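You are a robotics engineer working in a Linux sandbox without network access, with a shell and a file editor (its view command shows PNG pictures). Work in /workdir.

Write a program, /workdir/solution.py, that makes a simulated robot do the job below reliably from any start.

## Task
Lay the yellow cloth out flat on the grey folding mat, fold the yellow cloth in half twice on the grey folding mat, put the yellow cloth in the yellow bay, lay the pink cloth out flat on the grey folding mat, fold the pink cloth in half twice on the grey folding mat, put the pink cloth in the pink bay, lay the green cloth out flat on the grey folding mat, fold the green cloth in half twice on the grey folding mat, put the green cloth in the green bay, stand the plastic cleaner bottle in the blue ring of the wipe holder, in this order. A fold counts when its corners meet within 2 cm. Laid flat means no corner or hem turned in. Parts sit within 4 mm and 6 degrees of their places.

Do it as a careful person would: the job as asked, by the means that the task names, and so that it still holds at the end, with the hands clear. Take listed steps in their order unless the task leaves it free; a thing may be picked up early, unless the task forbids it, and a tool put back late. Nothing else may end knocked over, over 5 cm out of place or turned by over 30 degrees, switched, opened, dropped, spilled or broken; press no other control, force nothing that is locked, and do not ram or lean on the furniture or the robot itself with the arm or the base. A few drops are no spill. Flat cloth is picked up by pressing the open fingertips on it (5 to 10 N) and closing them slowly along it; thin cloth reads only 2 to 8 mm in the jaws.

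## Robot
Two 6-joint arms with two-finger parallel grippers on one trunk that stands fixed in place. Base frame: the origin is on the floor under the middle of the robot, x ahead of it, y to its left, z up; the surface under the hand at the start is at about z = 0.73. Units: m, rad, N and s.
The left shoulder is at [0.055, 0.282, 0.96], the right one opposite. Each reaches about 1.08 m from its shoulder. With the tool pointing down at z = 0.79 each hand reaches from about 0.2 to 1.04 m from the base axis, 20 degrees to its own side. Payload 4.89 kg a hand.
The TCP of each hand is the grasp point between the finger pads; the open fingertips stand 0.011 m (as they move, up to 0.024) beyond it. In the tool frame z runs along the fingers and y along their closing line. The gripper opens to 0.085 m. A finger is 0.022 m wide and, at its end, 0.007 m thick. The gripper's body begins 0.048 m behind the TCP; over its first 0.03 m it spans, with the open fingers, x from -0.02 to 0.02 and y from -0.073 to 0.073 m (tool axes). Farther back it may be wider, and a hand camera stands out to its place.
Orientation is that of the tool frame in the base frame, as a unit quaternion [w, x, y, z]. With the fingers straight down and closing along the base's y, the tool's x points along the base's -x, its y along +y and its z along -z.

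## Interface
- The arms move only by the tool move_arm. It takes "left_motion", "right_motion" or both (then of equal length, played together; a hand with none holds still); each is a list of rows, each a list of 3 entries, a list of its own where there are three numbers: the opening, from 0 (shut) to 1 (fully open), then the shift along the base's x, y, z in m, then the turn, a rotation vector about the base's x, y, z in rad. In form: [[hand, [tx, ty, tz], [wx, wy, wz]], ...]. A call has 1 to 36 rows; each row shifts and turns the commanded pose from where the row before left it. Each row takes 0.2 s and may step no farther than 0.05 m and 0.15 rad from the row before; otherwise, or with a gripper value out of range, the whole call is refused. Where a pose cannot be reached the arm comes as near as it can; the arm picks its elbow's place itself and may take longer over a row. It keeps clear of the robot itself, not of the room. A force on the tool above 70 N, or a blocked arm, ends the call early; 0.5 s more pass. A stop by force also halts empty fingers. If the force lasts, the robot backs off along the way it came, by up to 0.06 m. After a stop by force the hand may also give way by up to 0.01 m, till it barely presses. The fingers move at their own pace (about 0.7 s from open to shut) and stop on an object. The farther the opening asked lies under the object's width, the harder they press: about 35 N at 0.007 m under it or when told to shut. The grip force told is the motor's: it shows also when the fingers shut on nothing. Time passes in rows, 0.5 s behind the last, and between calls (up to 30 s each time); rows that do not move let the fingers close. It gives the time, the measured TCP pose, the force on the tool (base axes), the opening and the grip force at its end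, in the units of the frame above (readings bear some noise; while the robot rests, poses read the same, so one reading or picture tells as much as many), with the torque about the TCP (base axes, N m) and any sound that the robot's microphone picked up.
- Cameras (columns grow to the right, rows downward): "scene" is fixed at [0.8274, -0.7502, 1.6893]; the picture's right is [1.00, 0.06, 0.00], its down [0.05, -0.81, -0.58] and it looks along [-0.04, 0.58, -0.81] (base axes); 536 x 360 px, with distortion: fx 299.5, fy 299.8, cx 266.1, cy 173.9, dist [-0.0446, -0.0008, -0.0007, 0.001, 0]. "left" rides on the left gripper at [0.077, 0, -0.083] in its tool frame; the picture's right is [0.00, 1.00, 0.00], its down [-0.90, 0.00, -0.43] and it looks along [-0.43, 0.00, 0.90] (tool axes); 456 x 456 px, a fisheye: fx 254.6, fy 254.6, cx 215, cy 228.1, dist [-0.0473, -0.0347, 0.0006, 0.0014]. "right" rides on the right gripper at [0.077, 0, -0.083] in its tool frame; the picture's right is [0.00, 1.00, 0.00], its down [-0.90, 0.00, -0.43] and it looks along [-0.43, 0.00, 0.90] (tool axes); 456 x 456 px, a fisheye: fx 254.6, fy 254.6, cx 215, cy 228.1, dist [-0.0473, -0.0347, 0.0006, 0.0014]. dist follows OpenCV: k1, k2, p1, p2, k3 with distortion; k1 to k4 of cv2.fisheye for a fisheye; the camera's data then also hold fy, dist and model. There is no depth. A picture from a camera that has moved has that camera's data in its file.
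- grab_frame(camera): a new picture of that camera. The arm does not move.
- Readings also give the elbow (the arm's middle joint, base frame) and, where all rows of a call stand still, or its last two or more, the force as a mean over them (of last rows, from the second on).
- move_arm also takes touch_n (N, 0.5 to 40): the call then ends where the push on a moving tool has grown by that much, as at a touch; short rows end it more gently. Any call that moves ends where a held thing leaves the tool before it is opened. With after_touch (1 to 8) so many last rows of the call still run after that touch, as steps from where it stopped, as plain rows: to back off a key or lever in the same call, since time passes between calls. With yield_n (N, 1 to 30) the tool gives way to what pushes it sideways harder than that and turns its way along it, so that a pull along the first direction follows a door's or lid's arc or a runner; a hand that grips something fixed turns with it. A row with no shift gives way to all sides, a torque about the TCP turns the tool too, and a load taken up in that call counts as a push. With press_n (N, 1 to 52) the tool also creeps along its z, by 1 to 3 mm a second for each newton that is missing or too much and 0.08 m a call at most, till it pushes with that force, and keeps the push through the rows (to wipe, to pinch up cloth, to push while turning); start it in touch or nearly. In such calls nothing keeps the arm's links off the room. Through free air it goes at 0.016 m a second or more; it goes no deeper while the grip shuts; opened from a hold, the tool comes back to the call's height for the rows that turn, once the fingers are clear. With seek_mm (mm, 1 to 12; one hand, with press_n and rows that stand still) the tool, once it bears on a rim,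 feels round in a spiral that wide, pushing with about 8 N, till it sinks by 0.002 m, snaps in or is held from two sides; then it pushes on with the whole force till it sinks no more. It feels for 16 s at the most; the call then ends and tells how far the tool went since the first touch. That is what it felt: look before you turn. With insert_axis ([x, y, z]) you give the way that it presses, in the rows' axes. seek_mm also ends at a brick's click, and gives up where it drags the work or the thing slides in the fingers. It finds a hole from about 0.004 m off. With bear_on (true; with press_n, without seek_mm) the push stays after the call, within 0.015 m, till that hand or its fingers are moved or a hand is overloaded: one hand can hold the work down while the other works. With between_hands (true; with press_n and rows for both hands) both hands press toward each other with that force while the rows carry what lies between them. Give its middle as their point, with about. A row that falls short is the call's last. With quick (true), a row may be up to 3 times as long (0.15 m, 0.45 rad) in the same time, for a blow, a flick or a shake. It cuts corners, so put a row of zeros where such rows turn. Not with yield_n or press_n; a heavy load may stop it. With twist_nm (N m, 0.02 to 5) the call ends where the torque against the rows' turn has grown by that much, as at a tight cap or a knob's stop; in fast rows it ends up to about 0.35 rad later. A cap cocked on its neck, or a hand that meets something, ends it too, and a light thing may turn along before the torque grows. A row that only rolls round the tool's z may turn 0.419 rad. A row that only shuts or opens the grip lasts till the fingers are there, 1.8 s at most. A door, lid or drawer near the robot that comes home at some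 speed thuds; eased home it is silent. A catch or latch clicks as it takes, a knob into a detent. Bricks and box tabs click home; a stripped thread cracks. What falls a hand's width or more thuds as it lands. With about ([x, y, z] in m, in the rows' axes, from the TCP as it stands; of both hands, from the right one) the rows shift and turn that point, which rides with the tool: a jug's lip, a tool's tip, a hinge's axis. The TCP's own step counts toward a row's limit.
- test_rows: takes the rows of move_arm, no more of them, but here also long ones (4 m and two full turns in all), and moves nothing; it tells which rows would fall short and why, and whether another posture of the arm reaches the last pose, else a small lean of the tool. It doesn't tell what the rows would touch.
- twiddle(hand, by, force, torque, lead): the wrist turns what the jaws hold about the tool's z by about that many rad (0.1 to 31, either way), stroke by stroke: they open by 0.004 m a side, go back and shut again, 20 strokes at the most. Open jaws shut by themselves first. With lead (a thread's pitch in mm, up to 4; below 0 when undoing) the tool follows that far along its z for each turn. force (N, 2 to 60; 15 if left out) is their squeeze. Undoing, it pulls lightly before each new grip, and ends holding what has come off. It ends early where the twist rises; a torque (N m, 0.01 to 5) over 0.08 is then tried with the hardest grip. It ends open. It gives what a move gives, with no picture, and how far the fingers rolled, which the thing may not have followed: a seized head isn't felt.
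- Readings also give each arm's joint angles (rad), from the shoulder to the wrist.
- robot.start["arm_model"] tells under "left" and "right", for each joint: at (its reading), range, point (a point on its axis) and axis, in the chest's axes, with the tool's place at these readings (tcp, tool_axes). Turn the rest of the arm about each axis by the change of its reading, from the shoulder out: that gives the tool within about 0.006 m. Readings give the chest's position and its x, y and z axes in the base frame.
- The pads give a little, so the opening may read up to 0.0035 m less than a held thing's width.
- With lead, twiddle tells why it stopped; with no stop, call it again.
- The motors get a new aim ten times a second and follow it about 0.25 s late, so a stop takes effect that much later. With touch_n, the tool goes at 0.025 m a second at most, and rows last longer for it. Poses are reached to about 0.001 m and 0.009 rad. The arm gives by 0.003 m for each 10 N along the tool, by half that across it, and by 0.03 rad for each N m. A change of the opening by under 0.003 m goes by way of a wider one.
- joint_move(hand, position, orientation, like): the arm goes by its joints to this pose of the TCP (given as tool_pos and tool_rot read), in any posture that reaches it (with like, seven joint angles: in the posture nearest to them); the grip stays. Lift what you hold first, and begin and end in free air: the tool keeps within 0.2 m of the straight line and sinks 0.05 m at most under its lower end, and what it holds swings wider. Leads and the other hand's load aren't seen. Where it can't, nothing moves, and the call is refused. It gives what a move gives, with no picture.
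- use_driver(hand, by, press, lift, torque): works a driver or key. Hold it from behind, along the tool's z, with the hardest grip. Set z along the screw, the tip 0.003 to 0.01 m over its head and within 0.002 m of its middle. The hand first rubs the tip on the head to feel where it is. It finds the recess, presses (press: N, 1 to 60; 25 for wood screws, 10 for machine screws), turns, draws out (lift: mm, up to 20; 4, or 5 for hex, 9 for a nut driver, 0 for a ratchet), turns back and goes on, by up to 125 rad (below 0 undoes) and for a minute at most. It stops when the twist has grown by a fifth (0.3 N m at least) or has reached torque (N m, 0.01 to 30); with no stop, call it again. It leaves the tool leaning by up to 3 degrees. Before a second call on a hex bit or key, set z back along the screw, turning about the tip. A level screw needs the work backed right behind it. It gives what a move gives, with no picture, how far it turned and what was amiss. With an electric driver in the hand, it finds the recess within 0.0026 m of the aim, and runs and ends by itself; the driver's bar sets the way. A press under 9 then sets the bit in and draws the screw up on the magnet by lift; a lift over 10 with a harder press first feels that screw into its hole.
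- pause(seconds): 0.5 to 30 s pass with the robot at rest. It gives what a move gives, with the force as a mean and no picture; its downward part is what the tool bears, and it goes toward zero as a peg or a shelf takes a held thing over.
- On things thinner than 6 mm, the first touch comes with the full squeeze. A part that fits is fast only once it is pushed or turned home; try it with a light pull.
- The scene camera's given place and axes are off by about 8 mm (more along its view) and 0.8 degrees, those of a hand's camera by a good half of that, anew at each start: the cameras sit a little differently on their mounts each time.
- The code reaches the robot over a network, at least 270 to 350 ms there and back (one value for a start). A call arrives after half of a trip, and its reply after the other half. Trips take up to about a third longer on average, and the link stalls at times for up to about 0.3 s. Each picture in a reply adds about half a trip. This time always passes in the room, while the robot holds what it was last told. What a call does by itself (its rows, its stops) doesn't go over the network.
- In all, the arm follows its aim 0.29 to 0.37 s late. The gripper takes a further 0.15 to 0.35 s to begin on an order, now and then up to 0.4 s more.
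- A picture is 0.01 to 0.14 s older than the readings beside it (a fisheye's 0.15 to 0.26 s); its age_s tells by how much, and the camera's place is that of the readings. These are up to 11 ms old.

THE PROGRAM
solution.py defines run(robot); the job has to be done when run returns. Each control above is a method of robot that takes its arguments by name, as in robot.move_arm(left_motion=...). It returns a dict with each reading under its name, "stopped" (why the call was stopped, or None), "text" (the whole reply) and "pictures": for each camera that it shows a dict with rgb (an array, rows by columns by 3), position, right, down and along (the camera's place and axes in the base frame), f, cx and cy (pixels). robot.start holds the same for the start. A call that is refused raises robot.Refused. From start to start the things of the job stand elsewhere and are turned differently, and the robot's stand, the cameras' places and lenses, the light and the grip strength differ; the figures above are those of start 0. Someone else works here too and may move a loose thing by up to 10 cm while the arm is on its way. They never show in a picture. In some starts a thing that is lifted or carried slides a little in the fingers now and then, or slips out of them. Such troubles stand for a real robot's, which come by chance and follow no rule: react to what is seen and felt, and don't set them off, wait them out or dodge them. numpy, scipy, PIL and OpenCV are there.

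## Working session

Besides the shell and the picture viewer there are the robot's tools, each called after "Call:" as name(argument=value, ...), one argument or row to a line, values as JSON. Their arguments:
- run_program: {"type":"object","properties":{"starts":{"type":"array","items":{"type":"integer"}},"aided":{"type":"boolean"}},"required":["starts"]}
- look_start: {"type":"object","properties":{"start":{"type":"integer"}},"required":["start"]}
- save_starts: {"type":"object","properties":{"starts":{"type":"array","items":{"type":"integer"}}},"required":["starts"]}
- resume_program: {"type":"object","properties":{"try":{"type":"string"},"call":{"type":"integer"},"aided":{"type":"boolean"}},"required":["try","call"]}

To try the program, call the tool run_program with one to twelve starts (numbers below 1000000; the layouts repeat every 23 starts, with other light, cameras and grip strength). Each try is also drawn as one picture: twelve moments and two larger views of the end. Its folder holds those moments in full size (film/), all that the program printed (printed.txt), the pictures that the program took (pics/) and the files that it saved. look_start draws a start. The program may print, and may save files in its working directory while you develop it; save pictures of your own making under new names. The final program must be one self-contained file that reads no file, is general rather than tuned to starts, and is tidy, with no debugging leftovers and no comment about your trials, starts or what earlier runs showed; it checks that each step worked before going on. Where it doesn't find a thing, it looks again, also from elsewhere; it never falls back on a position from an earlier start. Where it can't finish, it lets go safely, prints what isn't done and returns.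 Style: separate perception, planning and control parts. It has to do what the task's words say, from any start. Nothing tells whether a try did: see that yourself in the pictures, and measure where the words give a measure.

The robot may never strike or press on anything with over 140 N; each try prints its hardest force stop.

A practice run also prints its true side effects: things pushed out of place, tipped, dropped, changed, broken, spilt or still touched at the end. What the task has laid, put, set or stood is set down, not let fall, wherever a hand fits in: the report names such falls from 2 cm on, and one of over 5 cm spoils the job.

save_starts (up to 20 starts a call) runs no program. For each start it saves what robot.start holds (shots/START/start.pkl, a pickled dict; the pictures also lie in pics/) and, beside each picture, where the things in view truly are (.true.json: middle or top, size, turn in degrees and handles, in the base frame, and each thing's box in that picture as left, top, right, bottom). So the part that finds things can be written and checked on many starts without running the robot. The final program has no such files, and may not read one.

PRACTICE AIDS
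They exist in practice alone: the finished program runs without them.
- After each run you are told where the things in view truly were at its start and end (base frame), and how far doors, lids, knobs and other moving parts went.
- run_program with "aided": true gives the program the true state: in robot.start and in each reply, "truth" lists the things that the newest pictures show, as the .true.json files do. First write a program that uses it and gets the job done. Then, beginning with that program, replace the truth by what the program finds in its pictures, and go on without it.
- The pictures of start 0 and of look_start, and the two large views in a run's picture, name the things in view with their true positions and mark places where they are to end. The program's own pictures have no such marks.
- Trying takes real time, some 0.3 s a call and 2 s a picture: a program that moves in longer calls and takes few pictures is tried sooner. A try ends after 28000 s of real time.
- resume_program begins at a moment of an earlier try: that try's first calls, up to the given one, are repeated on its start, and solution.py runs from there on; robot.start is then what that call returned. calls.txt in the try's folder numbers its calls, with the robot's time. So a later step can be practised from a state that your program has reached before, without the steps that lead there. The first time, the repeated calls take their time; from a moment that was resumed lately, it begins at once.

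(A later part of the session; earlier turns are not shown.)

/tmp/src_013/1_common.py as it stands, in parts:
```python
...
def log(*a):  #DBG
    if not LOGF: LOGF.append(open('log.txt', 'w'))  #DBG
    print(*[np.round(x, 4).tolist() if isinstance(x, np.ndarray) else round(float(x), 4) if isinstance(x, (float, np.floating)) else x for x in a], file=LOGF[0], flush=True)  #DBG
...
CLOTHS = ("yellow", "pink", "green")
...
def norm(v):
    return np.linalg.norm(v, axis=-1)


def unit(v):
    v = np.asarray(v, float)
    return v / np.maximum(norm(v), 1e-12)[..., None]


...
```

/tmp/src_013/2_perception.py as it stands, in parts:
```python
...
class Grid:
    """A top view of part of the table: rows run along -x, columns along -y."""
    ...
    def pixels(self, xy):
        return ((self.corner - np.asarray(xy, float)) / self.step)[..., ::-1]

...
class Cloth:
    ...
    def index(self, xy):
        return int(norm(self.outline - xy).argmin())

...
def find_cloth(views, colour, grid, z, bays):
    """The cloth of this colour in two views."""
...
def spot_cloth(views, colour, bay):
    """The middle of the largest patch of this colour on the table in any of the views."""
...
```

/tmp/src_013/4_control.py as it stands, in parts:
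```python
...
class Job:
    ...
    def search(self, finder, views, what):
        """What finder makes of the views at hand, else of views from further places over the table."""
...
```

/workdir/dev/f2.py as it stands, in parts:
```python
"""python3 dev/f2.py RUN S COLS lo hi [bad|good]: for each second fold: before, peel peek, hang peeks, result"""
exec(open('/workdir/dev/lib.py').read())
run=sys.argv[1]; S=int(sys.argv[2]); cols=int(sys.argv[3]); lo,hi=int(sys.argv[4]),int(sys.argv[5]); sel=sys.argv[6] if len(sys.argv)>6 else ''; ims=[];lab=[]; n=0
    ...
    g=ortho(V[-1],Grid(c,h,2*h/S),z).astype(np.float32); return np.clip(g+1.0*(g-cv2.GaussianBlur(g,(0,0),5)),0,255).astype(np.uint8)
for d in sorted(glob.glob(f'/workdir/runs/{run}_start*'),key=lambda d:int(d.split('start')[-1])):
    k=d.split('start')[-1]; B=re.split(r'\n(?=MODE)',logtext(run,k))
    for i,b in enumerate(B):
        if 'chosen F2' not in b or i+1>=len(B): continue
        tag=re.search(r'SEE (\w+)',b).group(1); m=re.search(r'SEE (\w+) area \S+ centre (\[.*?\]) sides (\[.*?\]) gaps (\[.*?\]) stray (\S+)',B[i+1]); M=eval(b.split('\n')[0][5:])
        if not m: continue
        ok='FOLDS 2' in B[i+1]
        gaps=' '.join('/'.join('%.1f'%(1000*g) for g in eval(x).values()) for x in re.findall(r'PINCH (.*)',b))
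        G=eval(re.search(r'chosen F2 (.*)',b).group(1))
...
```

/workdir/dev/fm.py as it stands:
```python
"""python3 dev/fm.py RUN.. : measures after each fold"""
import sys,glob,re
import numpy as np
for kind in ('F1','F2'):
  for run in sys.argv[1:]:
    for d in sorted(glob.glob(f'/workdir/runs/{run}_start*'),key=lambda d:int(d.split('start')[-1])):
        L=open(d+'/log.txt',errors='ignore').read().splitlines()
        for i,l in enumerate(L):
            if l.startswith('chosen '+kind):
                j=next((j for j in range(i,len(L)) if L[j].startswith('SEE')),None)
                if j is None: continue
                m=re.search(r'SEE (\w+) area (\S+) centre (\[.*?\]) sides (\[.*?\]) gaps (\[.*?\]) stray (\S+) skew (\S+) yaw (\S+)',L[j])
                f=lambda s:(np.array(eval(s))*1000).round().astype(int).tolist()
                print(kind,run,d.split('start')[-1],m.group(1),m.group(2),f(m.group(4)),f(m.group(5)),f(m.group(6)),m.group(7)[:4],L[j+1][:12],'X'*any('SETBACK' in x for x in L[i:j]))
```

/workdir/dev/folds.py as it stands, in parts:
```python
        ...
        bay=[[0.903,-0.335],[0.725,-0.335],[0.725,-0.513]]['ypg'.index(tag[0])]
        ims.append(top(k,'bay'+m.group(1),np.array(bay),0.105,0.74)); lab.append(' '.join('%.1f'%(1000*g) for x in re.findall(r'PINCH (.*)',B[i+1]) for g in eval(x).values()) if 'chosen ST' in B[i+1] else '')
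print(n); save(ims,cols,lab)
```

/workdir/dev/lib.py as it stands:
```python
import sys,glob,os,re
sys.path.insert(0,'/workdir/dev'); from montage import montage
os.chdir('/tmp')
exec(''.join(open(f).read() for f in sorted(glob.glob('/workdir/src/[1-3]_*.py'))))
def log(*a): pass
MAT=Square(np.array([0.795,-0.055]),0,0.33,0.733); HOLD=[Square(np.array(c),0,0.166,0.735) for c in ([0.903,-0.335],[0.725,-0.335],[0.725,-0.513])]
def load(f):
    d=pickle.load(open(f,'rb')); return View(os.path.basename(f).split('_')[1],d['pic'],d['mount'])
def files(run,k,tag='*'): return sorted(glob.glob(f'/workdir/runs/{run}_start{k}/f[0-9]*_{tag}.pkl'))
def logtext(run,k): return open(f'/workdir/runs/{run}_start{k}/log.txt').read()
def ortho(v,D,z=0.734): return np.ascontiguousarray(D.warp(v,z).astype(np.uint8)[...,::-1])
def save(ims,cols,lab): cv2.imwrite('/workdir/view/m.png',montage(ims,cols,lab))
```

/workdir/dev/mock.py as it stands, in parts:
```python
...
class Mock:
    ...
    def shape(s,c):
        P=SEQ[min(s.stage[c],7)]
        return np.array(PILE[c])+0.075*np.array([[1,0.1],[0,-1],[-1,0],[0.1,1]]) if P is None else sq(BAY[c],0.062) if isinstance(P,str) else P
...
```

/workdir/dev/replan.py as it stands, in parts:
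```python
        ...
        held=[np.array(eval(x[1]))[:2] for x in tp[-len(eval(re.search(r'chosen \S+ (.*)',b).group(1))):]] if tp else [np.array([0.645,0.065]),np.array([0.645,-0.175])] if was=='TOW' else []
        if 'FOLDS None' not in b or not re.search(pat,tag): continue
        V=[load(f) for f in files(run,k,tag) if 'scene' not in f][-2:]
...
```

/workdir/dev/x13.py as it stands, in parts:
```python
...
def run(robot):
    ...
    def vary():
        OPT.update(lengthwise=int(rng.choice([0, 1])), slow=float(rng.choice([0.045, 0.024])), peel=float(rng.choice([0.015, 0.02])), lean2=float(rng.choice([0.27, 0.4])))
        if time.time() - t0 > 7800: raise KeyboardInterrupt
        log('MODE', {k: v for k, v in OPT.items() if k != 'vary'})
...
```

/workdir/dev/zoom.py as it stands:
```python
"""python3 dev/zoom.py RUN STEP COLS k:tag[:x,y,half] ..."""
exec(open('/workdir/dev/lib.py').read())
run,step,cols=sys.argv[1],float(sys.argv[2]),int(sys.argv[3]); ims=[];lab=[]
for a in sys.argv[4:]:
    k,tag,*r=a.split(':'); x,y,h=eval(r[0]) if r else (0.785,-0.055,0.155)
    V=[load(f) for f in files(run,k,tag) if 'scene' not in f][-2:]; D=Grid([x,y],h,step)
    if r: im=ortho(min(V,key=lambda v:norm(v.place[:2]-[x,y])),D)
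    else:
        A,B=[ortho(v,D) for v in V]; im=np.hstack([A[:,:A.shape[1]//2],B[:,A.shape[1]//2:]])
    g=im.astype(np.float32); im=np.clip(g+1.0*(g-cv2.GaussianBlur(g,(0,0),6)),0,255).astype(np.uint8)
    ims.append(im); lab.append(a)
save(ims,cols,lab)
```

View /workdir/view/m.png

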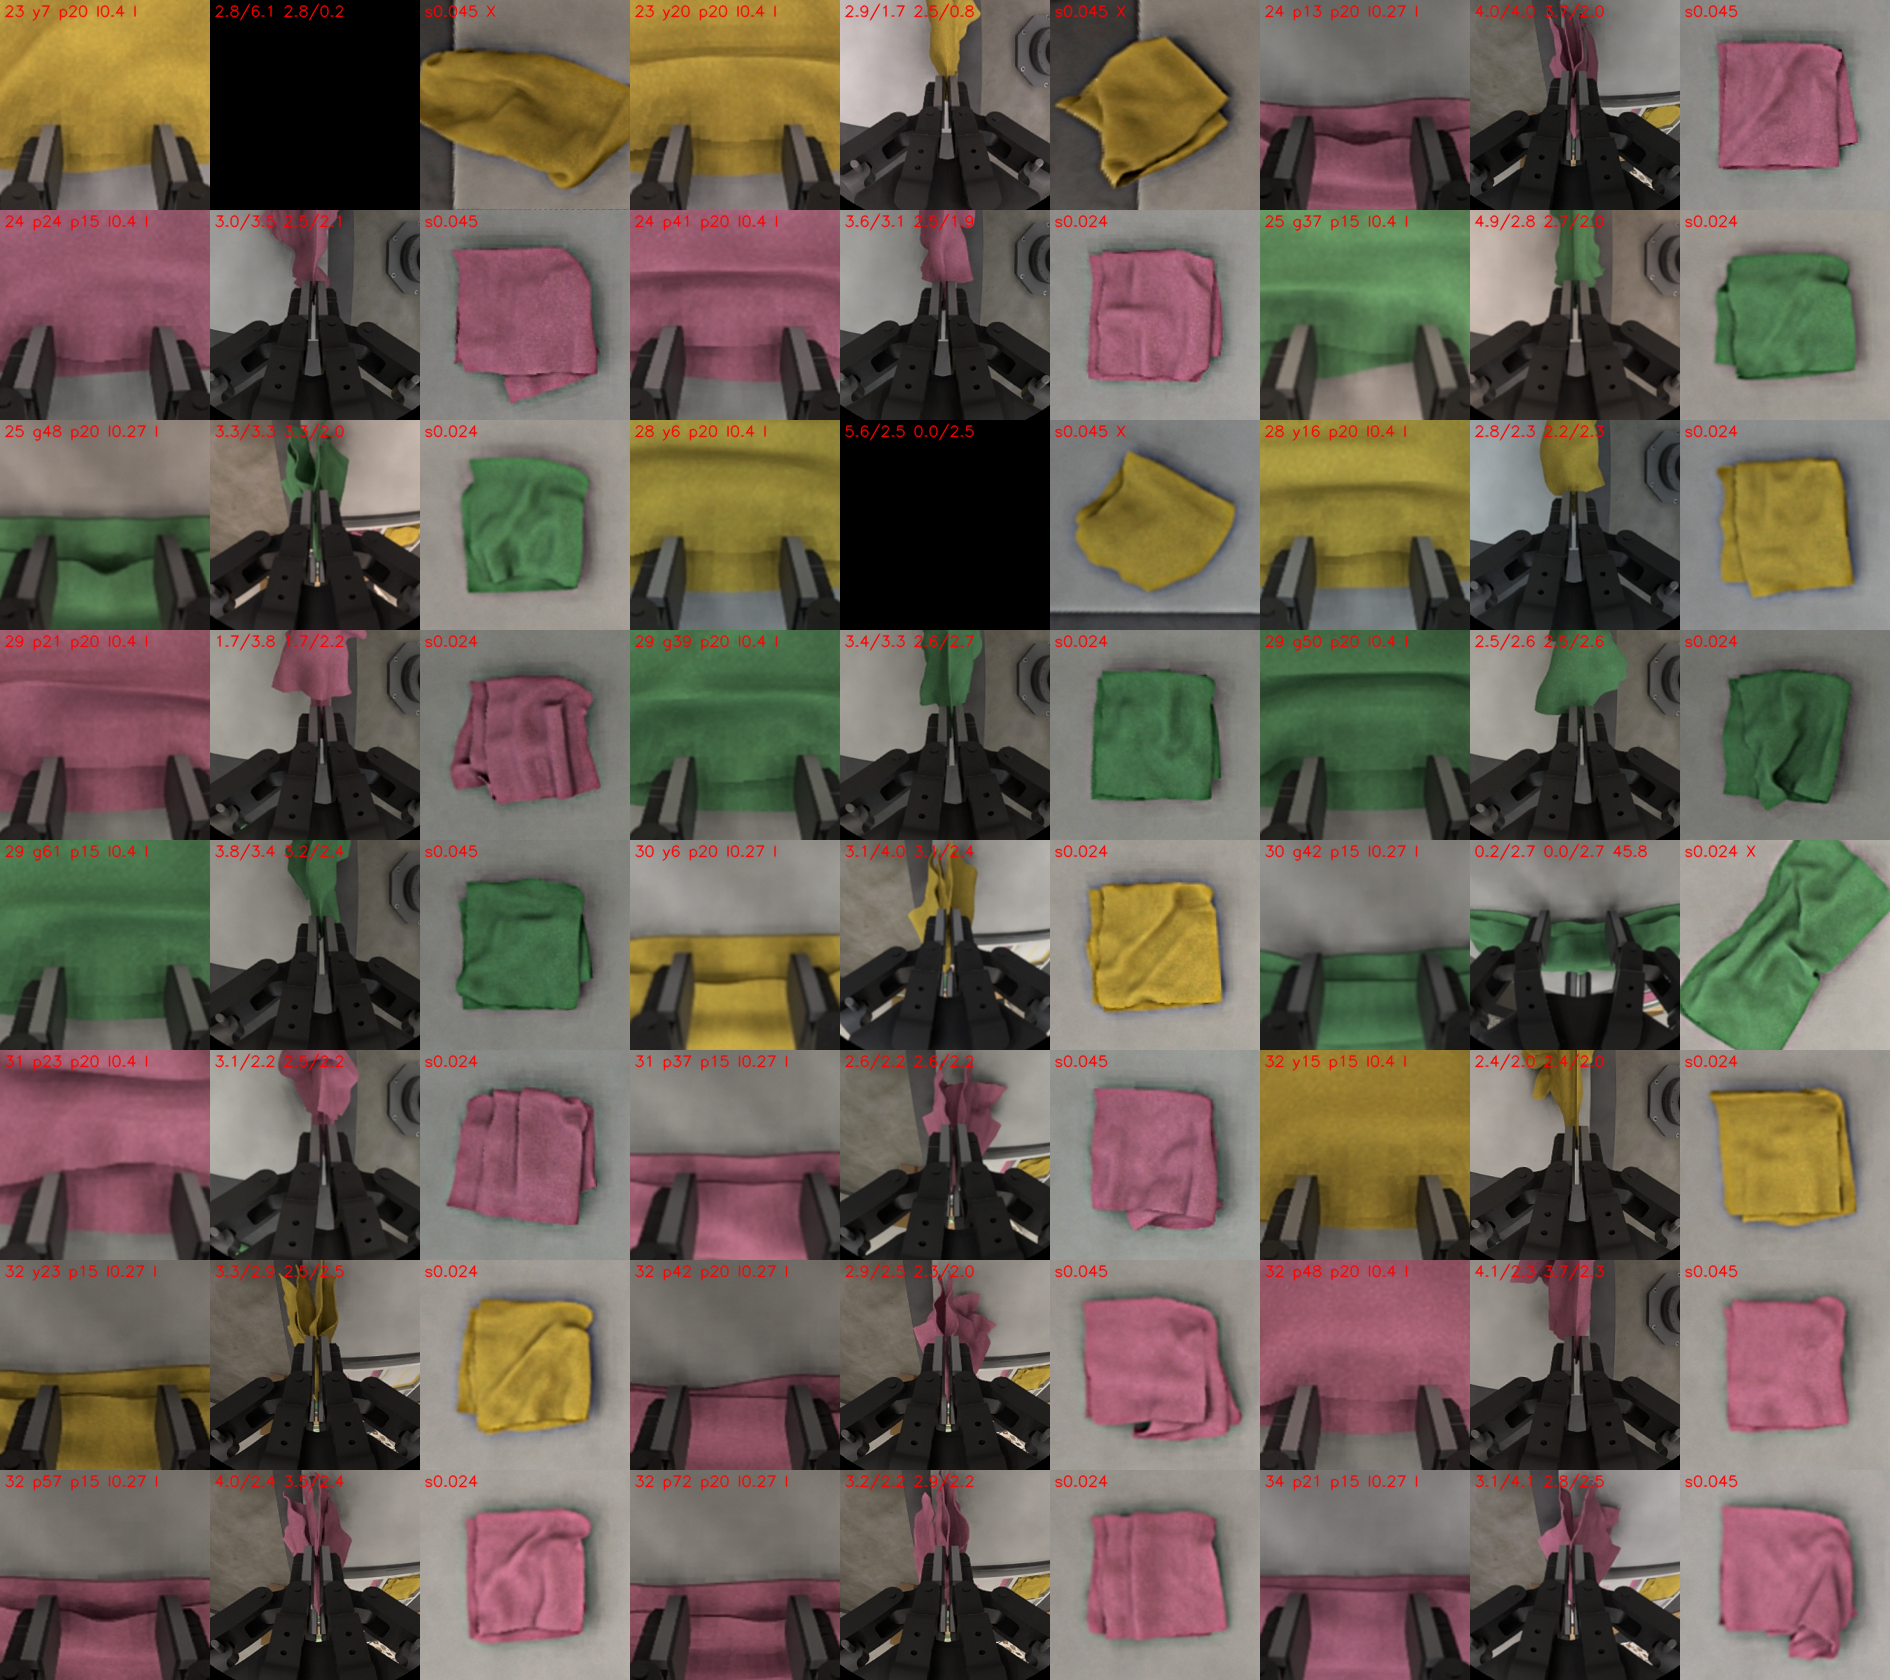

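```bash
cd /workdir; cat > dev/st.py <<'E'
"""python3 dev/st.py RUN S COLS : each stow: before, after"""
exec(open('/workdir/dev/lib.py').read())
run=sys.argv[1]; S=int(sys.argv[2]); cols=int(sys.argv[3]); ims=[];lab=[]
def top(k,tag,c,h,z=0.737,i=-1):
    V=[load(f) for f in files(run,k,tag) if 'scene' not in f][-2:]
    if not V: return np.zeros((S,S,3),np.uint8)
    g=ortho(V[i] if i is not None else min(V,key=lambda v:norm(v.place[:2]-c)),Grid(c,h,2*h/S),z).astype(np.float32); return np.clip(g+1.0*(g-cv2.GaussianBlur(g,(0,0),5)),0,255).astype(np.uint8)
for d in sorted(glob.glob(f'/workdir/runs/{run}_start*'),key=lambda d:int(d.split('start')[-1])):
    k=d.split('start')[-1]; B=re.split(r'\n(?=MODE)',logtext(run,k))
    for i,b in enumerate(B):
        if 'chosen ST' not in b: continue
        m=re.search(r'SEE (\w+) area \S+ centre (\[.*?\])',b); tag=m.group(1)
        ims.append(top(k,tag,np.array(eval(m.group(2))),0.1,i=0)); lab.append(k+' '+tag+' '+' '.join('%.1f'%(1000*g) for x in re.findall(r'PINCH (.*)',b) for g in eval(x).values()))
        bay=[[0.903,-0.335],[0.725,-0.335],[0.725,-0.513]]['ypg'.index(tag[0])]
        ims.append(top(k,'bay'+tag,np.array(bay),0.1,0.74,None)); s=re.search(r'STOWED (.*)',b); lab.append(s.group(1) if s else re.search('SETBACK (.*)',b).group(1)[:20])
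save(ims,cols,lab)
E
python3 dev/st.py 013 195 10
```

```text
(no output)
```

View /workdir/view/m.png

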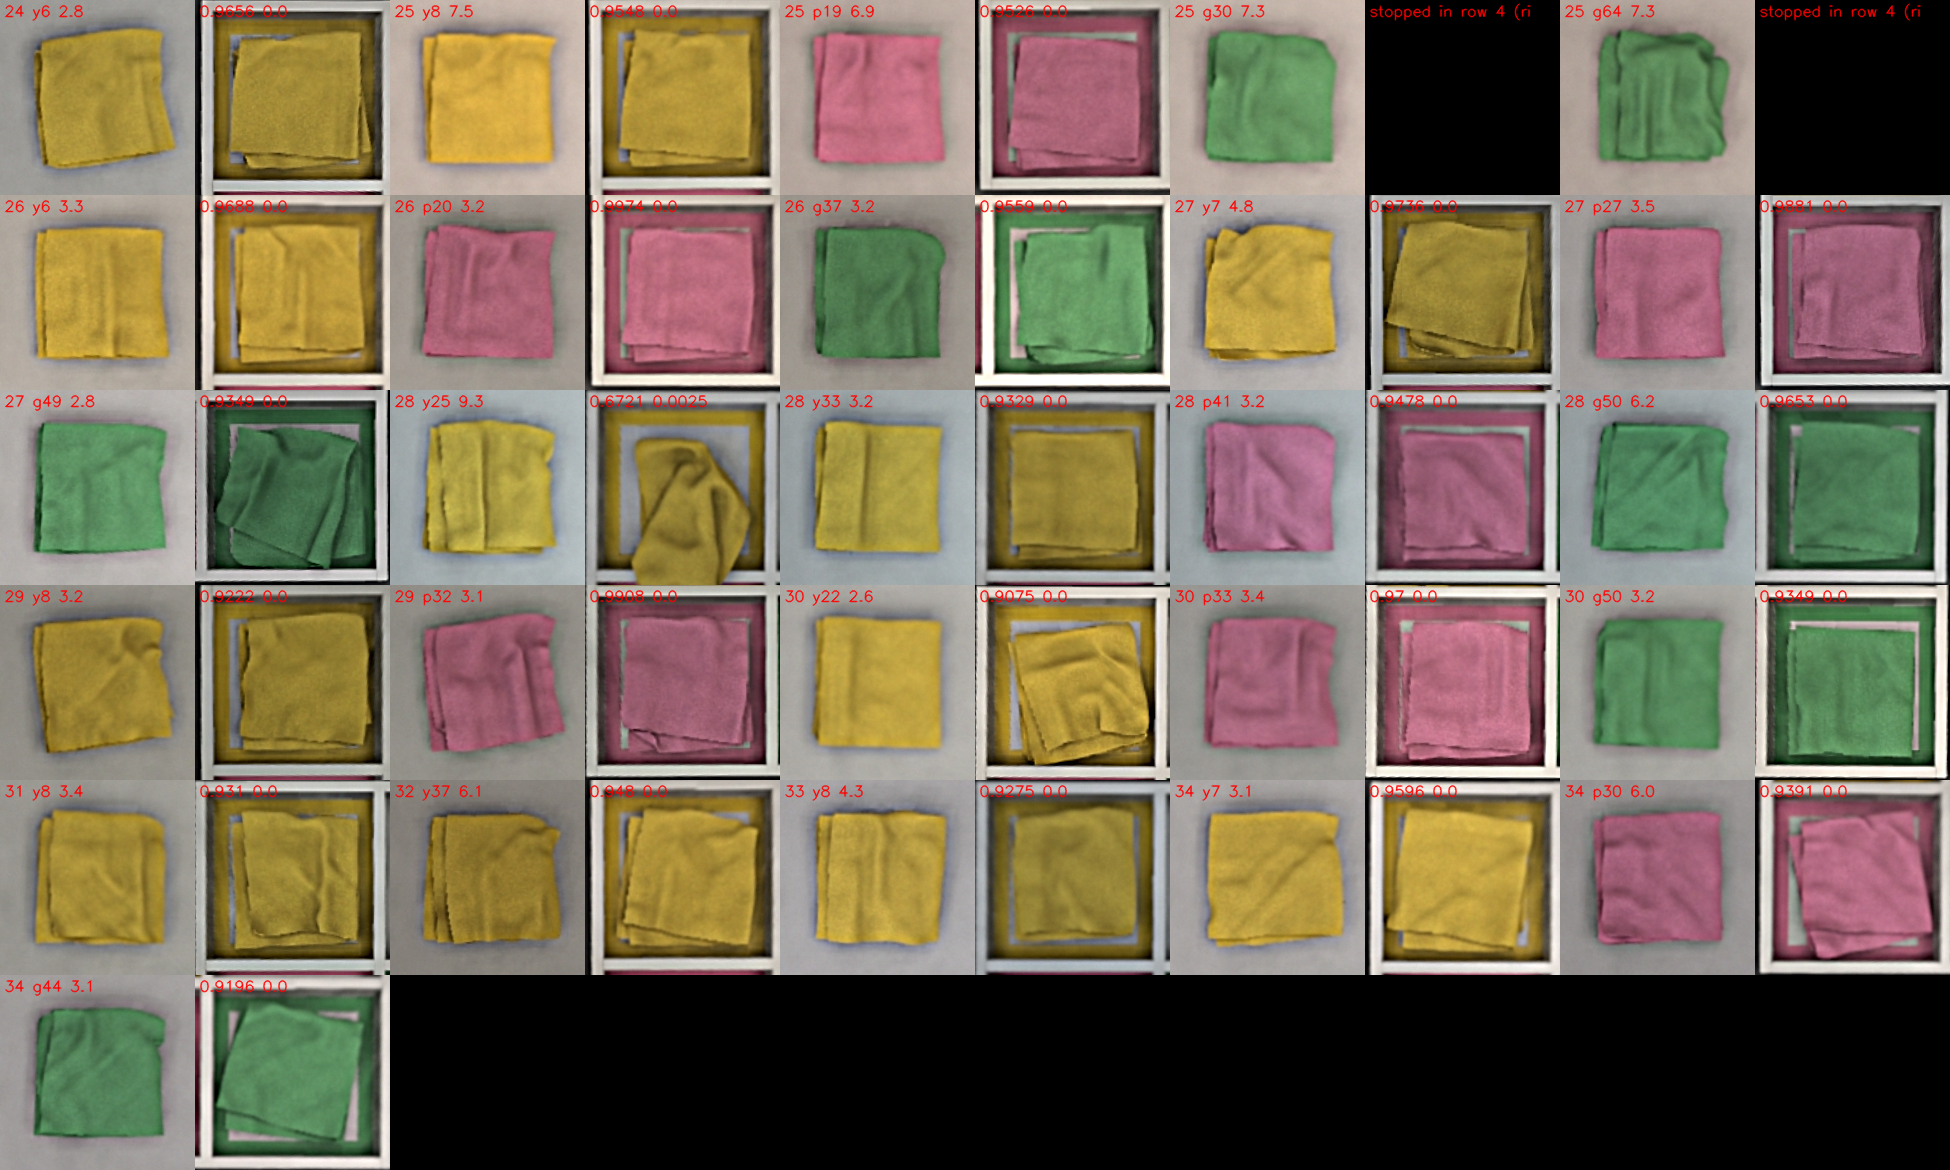

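```bash
cd /workdir; cat > dev/tw.py <<'E'
"""python3 dev/tw.py RUN STEP COLS [k:regex..] : states after a tow that were not flat"""
exec(open('/workdir/dev/lib.py').read())
run,step,cols=sys.argv[1],float(sys.argv[2]),int(sys.argv[3]); ims=[];lab=[]
sel=sys.argv[4:] or [d.split('start')[-1] for d in sorted(glob.glob(f'/workdir/runs/{run}_start*'))]
for a in sel:
    k,_,pat=a.partition(':'); B=re.split(r'\n(?=MODE)',logtext(run,k))
    for i,b in enumerate(B[:-1]):
        if 'chosen TOW' not in b: continue
        m=re.search(r'SEE (\w+) area \S+ centre (\[.*?\]) sides (\[.*?\]) gaps (\[.*?\]) stray (\S+) skew (\S+)',B[i+1])
        if not m or 'FOLDS None' not in B[i+1] or not re.search(pat,m.group(1)): continue
        V=[load(f) for f in files(run,k,m.group(1)) if 'scene' not in f][-2:]; D=Grid(eval(m.group(2)),0.148,step)
        A,C=[ortho(v,D) for v in V]; im=np.hstack([A[:,:A.shape[1]//2],C[:,A.shape[1]//2:]])
        g=im.astype(np.float32); im=np.clip(g+1.0*(g-cv2.GaussianBlur(g,(0,0),6)),0,255).astype(np.uint8)
        t='s%.0f g%.0f y%.0f k%s'%(1000*min(eval(m.group(3))),1000*max(eval(m.group(4))),1000*float(m.group(5)),m.group(6)[1:4])
        cv2.putText(im,t,(25,im.shape[0]//2),0,0.45,(0,0,0),1,cv2.LINE_AA)
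        cv2.putText(im,k+' '+m.group(1)+' L%d'%eval(b.split('\n')[0][5:]).get('lengthwise',0),(25,im.shape[0]//2-20),0,0.45,(0,0,0),1,cv2.LINE_AA)
        ims.append(im); lab.append('')
print(len(ims)); save(ims,cols,lab)
E
python3 dev/tw.py 013 0.00125 8 '33:p(2|3[0-3])' 23 25 26 27 31 32
```

```text
43
```

View /workdir/view/m.png

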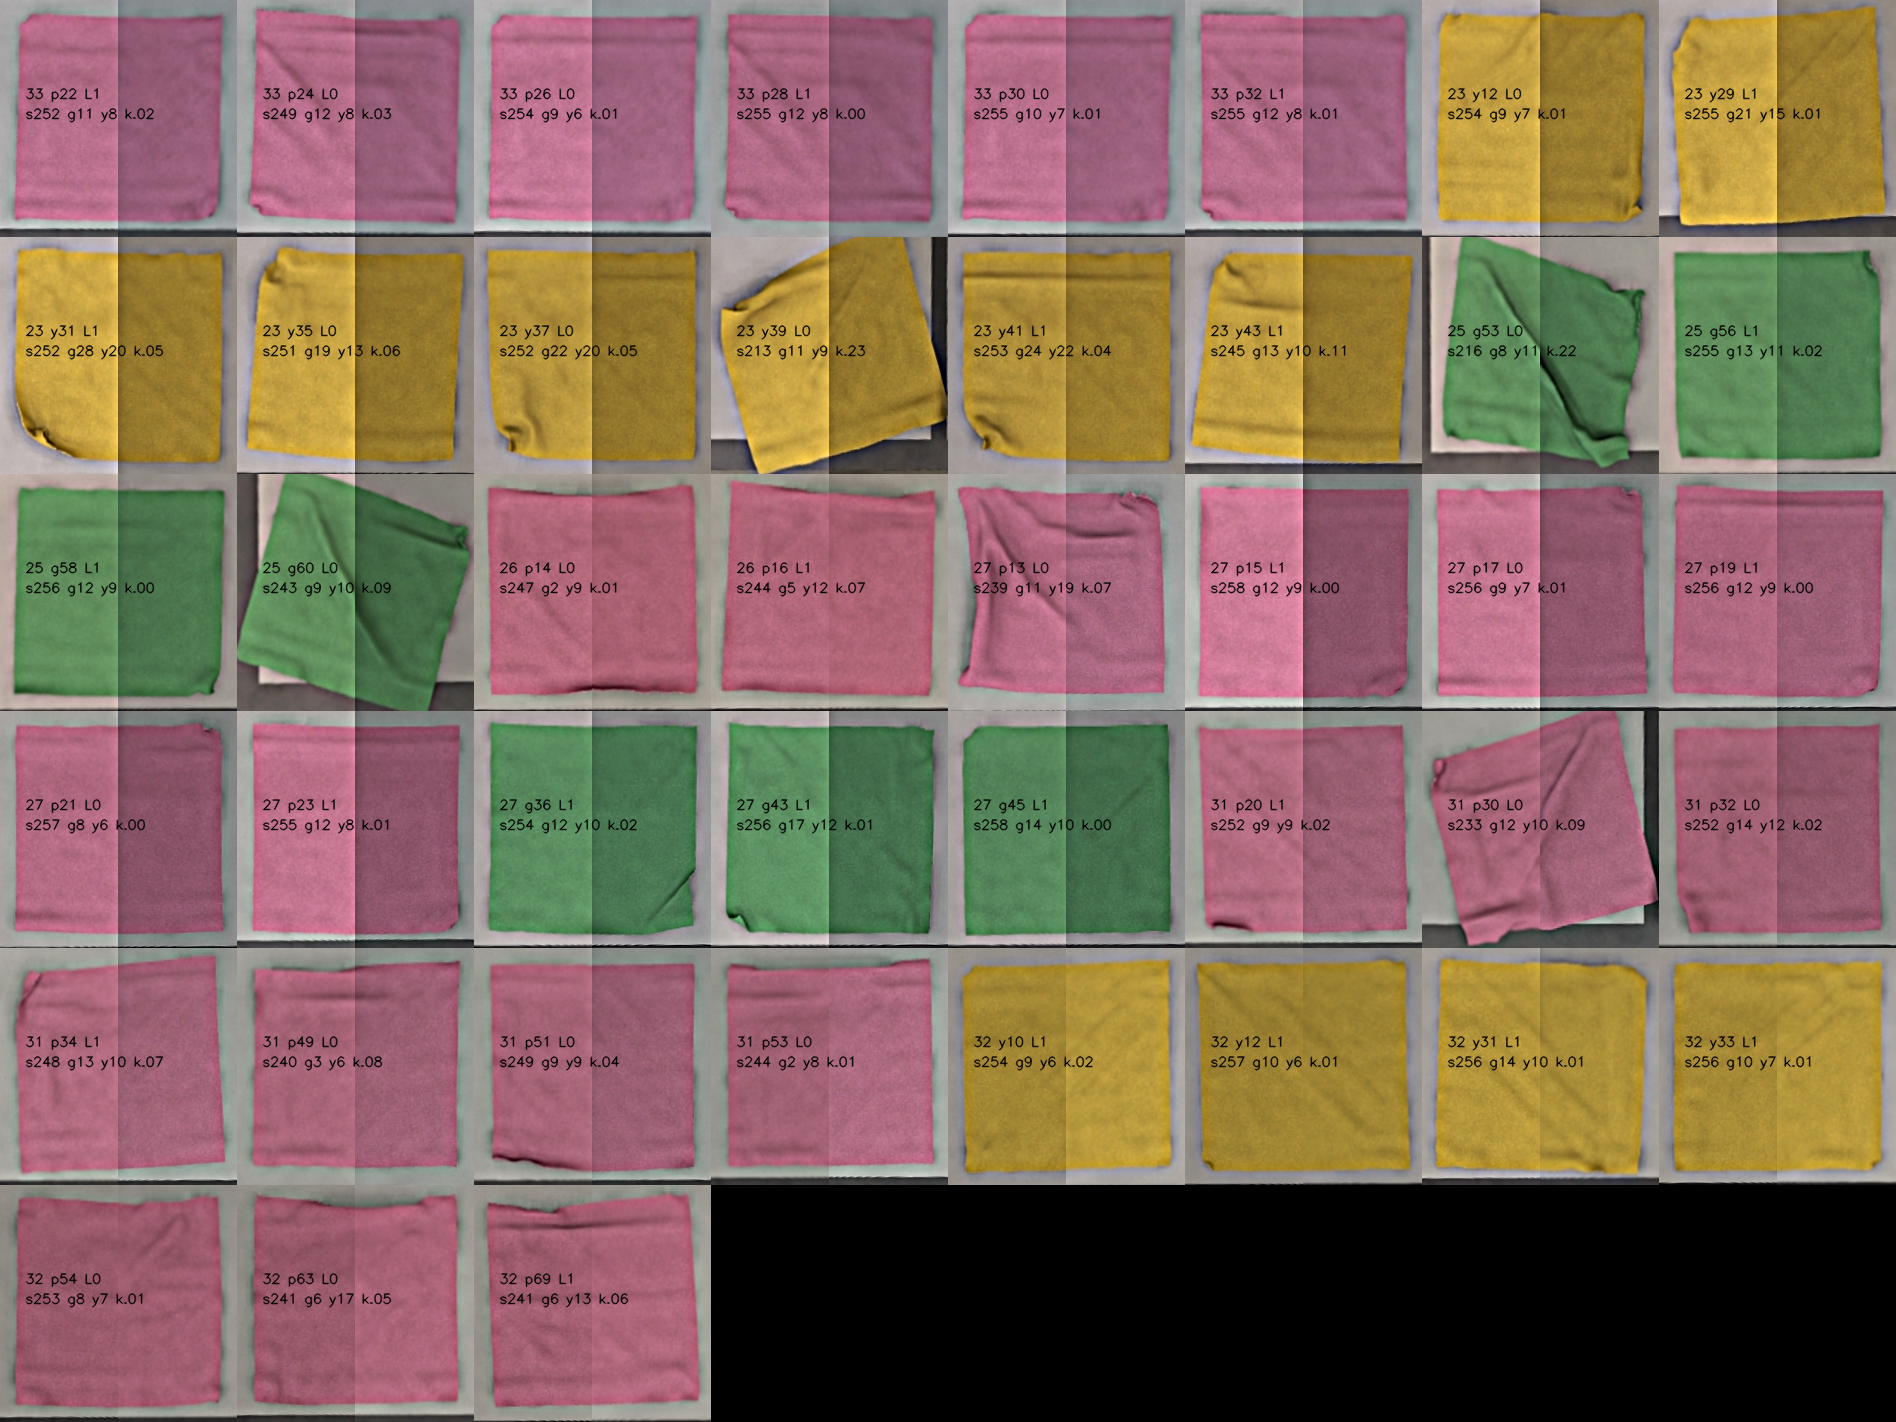

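```bash
cd /workdir; cat > dev/cz.py <<'E'
"""python3 dev/cz.py RUN COLS k:tag .. : the worst corner in both views, enlarged"""
exec(open('/workdir/dev/lib.py').read())
run,cols=sys.argv[1],int(sys.argv[2]); ims=[];lab=[]; BAYS=dict(zip(CLOTHS,HOLD))
for a in sys.argv[3:]:
    k,tag=a.split(':'); col={c[0]:c for c in CLOTHS}[tag[0]]
    V=[load(f) for f in files(run,k,tag) if 'scene' not in f][-2:]
    c=find_cloth(V,col,Grid(spot_cloth(V,col,BAYS[col]),0.25,0.001),0.733,BAYS); j=c.quad.gaps.argmax(); p=c.quad.corners[j]
    for v in V:
        D=Grid(p+0.02*unit(c.centre-p),0.035,0.00036); g=ortho(v,D).astype(np.float32); im=np.clip(g+1.2*(g-cv2.GaussianBlur(g,(0,0),9)),0,255).astype(np.uint8)
        cv2.circle(im,tuple(np.round(D.pixels(p)).astype(int).tolist()),2,(0,0,0),-1); ims.append(im); lab.append(a+' g%.0f'%(1000*c.quad.gaps[j]))
save(ims,cols,lab)
E
python3 dev/cz.py 013 10 33:p22 33:p24 33:p26 33:p28 33:p30 33:p32 33:p40 33:p42 27:p15 27:p17 27:p19 27:p21 27:p23 27:p25 32:y10 32:y12 32:y14 32:y31 32:y33 32:y35 25:g56 25:g58 25:g62 27:g45 27:g47
```

```text
(no output)
```

View /workdir/view/m.png

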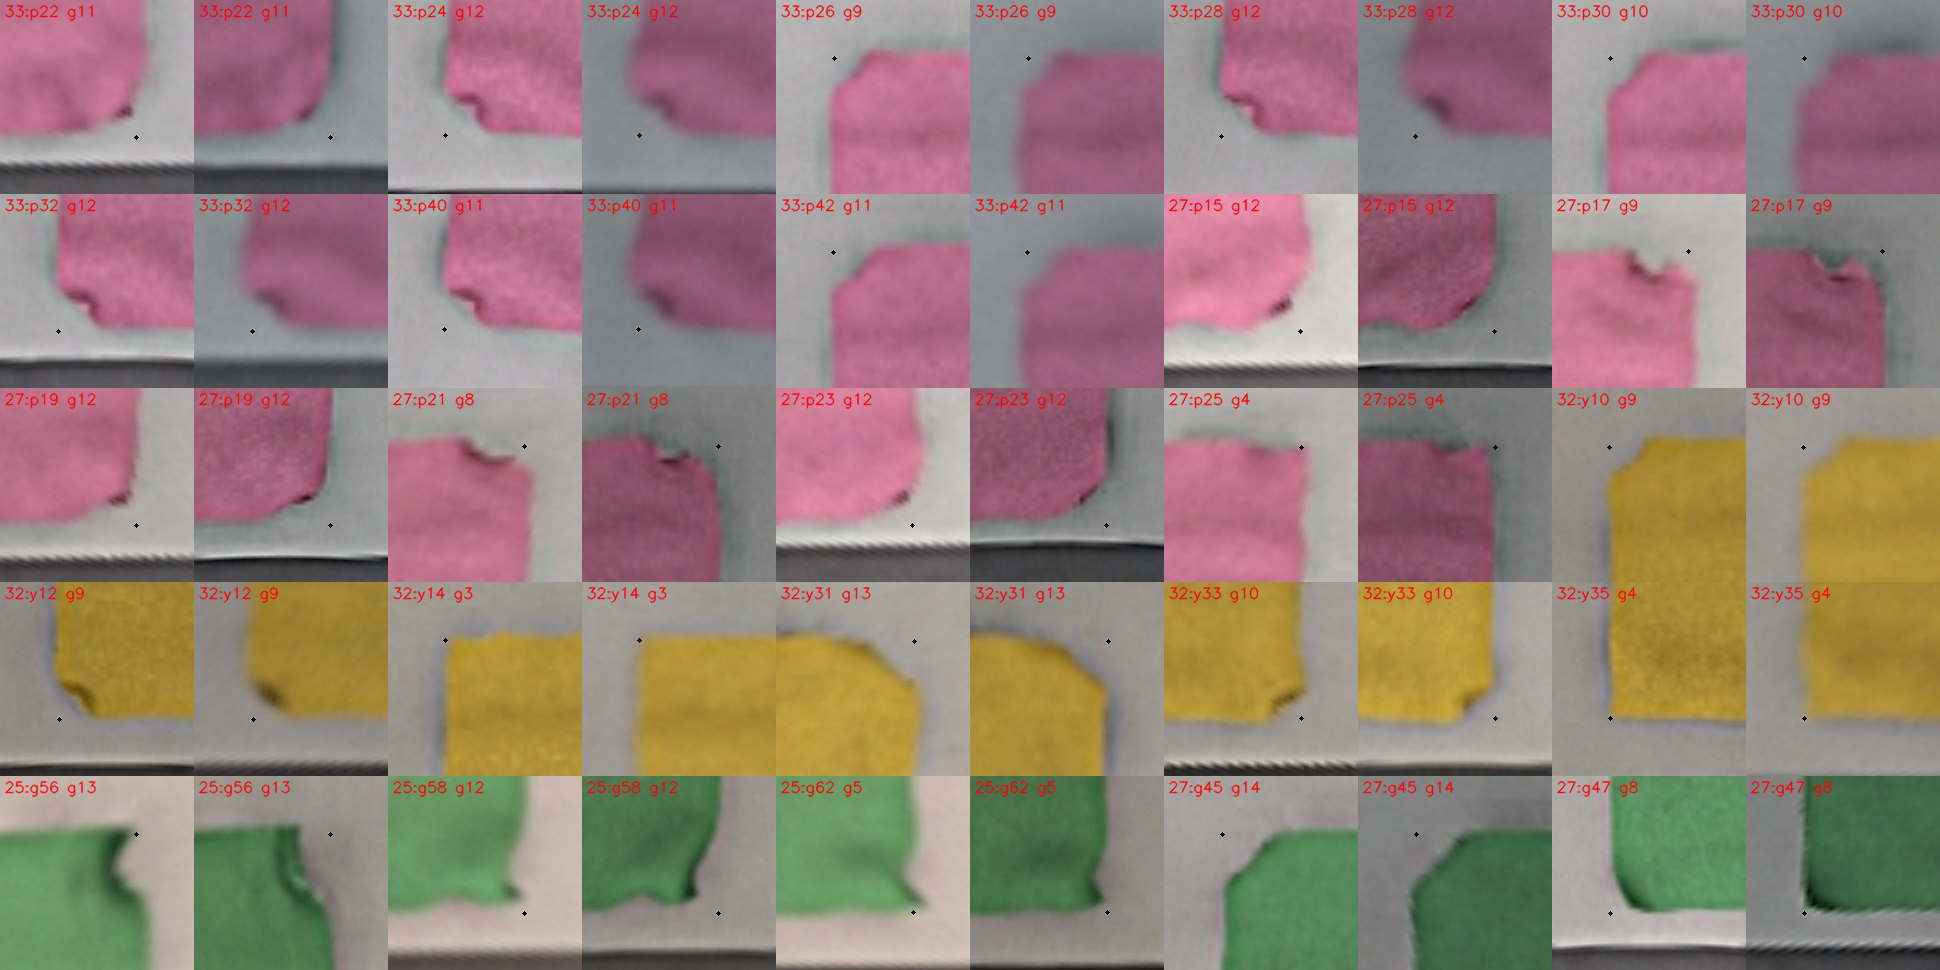

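```bash
cd /workdir; python3 dev/fm.py 013 | grep "F1.*None"; python3 - <<'E'
import re,glob
for d in sorted(glob.glob('/workdir/runs/013_start*')):
    B=re.split(r'\n(?=MODE)',open(d+'/log.txt').read())
    for b in B:
        if 'SETBACK' in b:
            L=b.splitlines(); ch=re.search(r'chosen (\S+)',b).group(1); i=[j for j,l in enumerate(L) if l.startswith('PINCH')][-1]; s=[j for j,l in enumerate(L) if l.startswith('SETBACK')][0]
            f=lambda ls:' '.join(l.split()[0][0]+':'+'%.1f'%(1000*float(l.split()[-2]))+'/'+l.split()[-1] if ' gap ' in l else '|' for l in ls if ' gap ' in l or l.startswith('t '))
            print(d[-2:],re.search(r'SEE (\w+)',b).group(1),ch,f(L[max(i-6,0):s]),L[s][8:42])
E
python3 dev/zoom.py 013 0.0012 6 23:y14 23:y15 29:g45 29:g46 29:g56 29:g57 32:p65 32:p66 32:p78 32:p79 26:g29 26:g30
```

```text
F1 013 23 y15 0.0336 [261, 128, 273, 128] [5, 4, 3, 18] 14 0.09 FOLDS None 
F1 013 26 g30 0.0220 [128, 228, 85, 267] [3, 36, 11, 26] 24 0.75 FOLDS None X
F1 013 29 g46 0.0303 [258, 131, 257, 104] [2, 7, 4, 3] 21 0.10 FOLDS None 
F1 013 29 g57 0.0317 [260, 118, 264, 127] [4, 5, 4, 13] 10 0.04 FOLDS None 
F1 013 32 p66 0.0330 [259, 129, 268, 125] [4, 3, 3, 9] 8 0.06 FOLDS None 
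F1 013 32 p79 0.0334 [260, 128, 267, 128] [5, 2, 2, 12] 9 0.05 FOLDS None 
23 y7 F2 | l:3.1/5.7 r:6.8/6.6 | l:2.8/4.1 r:6.1/5.1 | l:2.8/3.4 r:0.2/21.2 stopped in row 5 (right hand): the
23 y20 F2 | l:3.0/25.3 r:2.1/25.2 | l:2.9/26.0 r:1.7/25.4 | l:2.5/26.9 r:0.8/25.8 the cloth slipped out
25 g30 ST l:85.0/0.0 r:42.4/0.0 | r:7.6/4.3 | r:7.3/4.0 | r:0.0/14.7 stopped in row 4 (right hand): theTraceback (most recent call last):
  File "<stdin>", line 6, in <module>
IndexError: list index out of range
```

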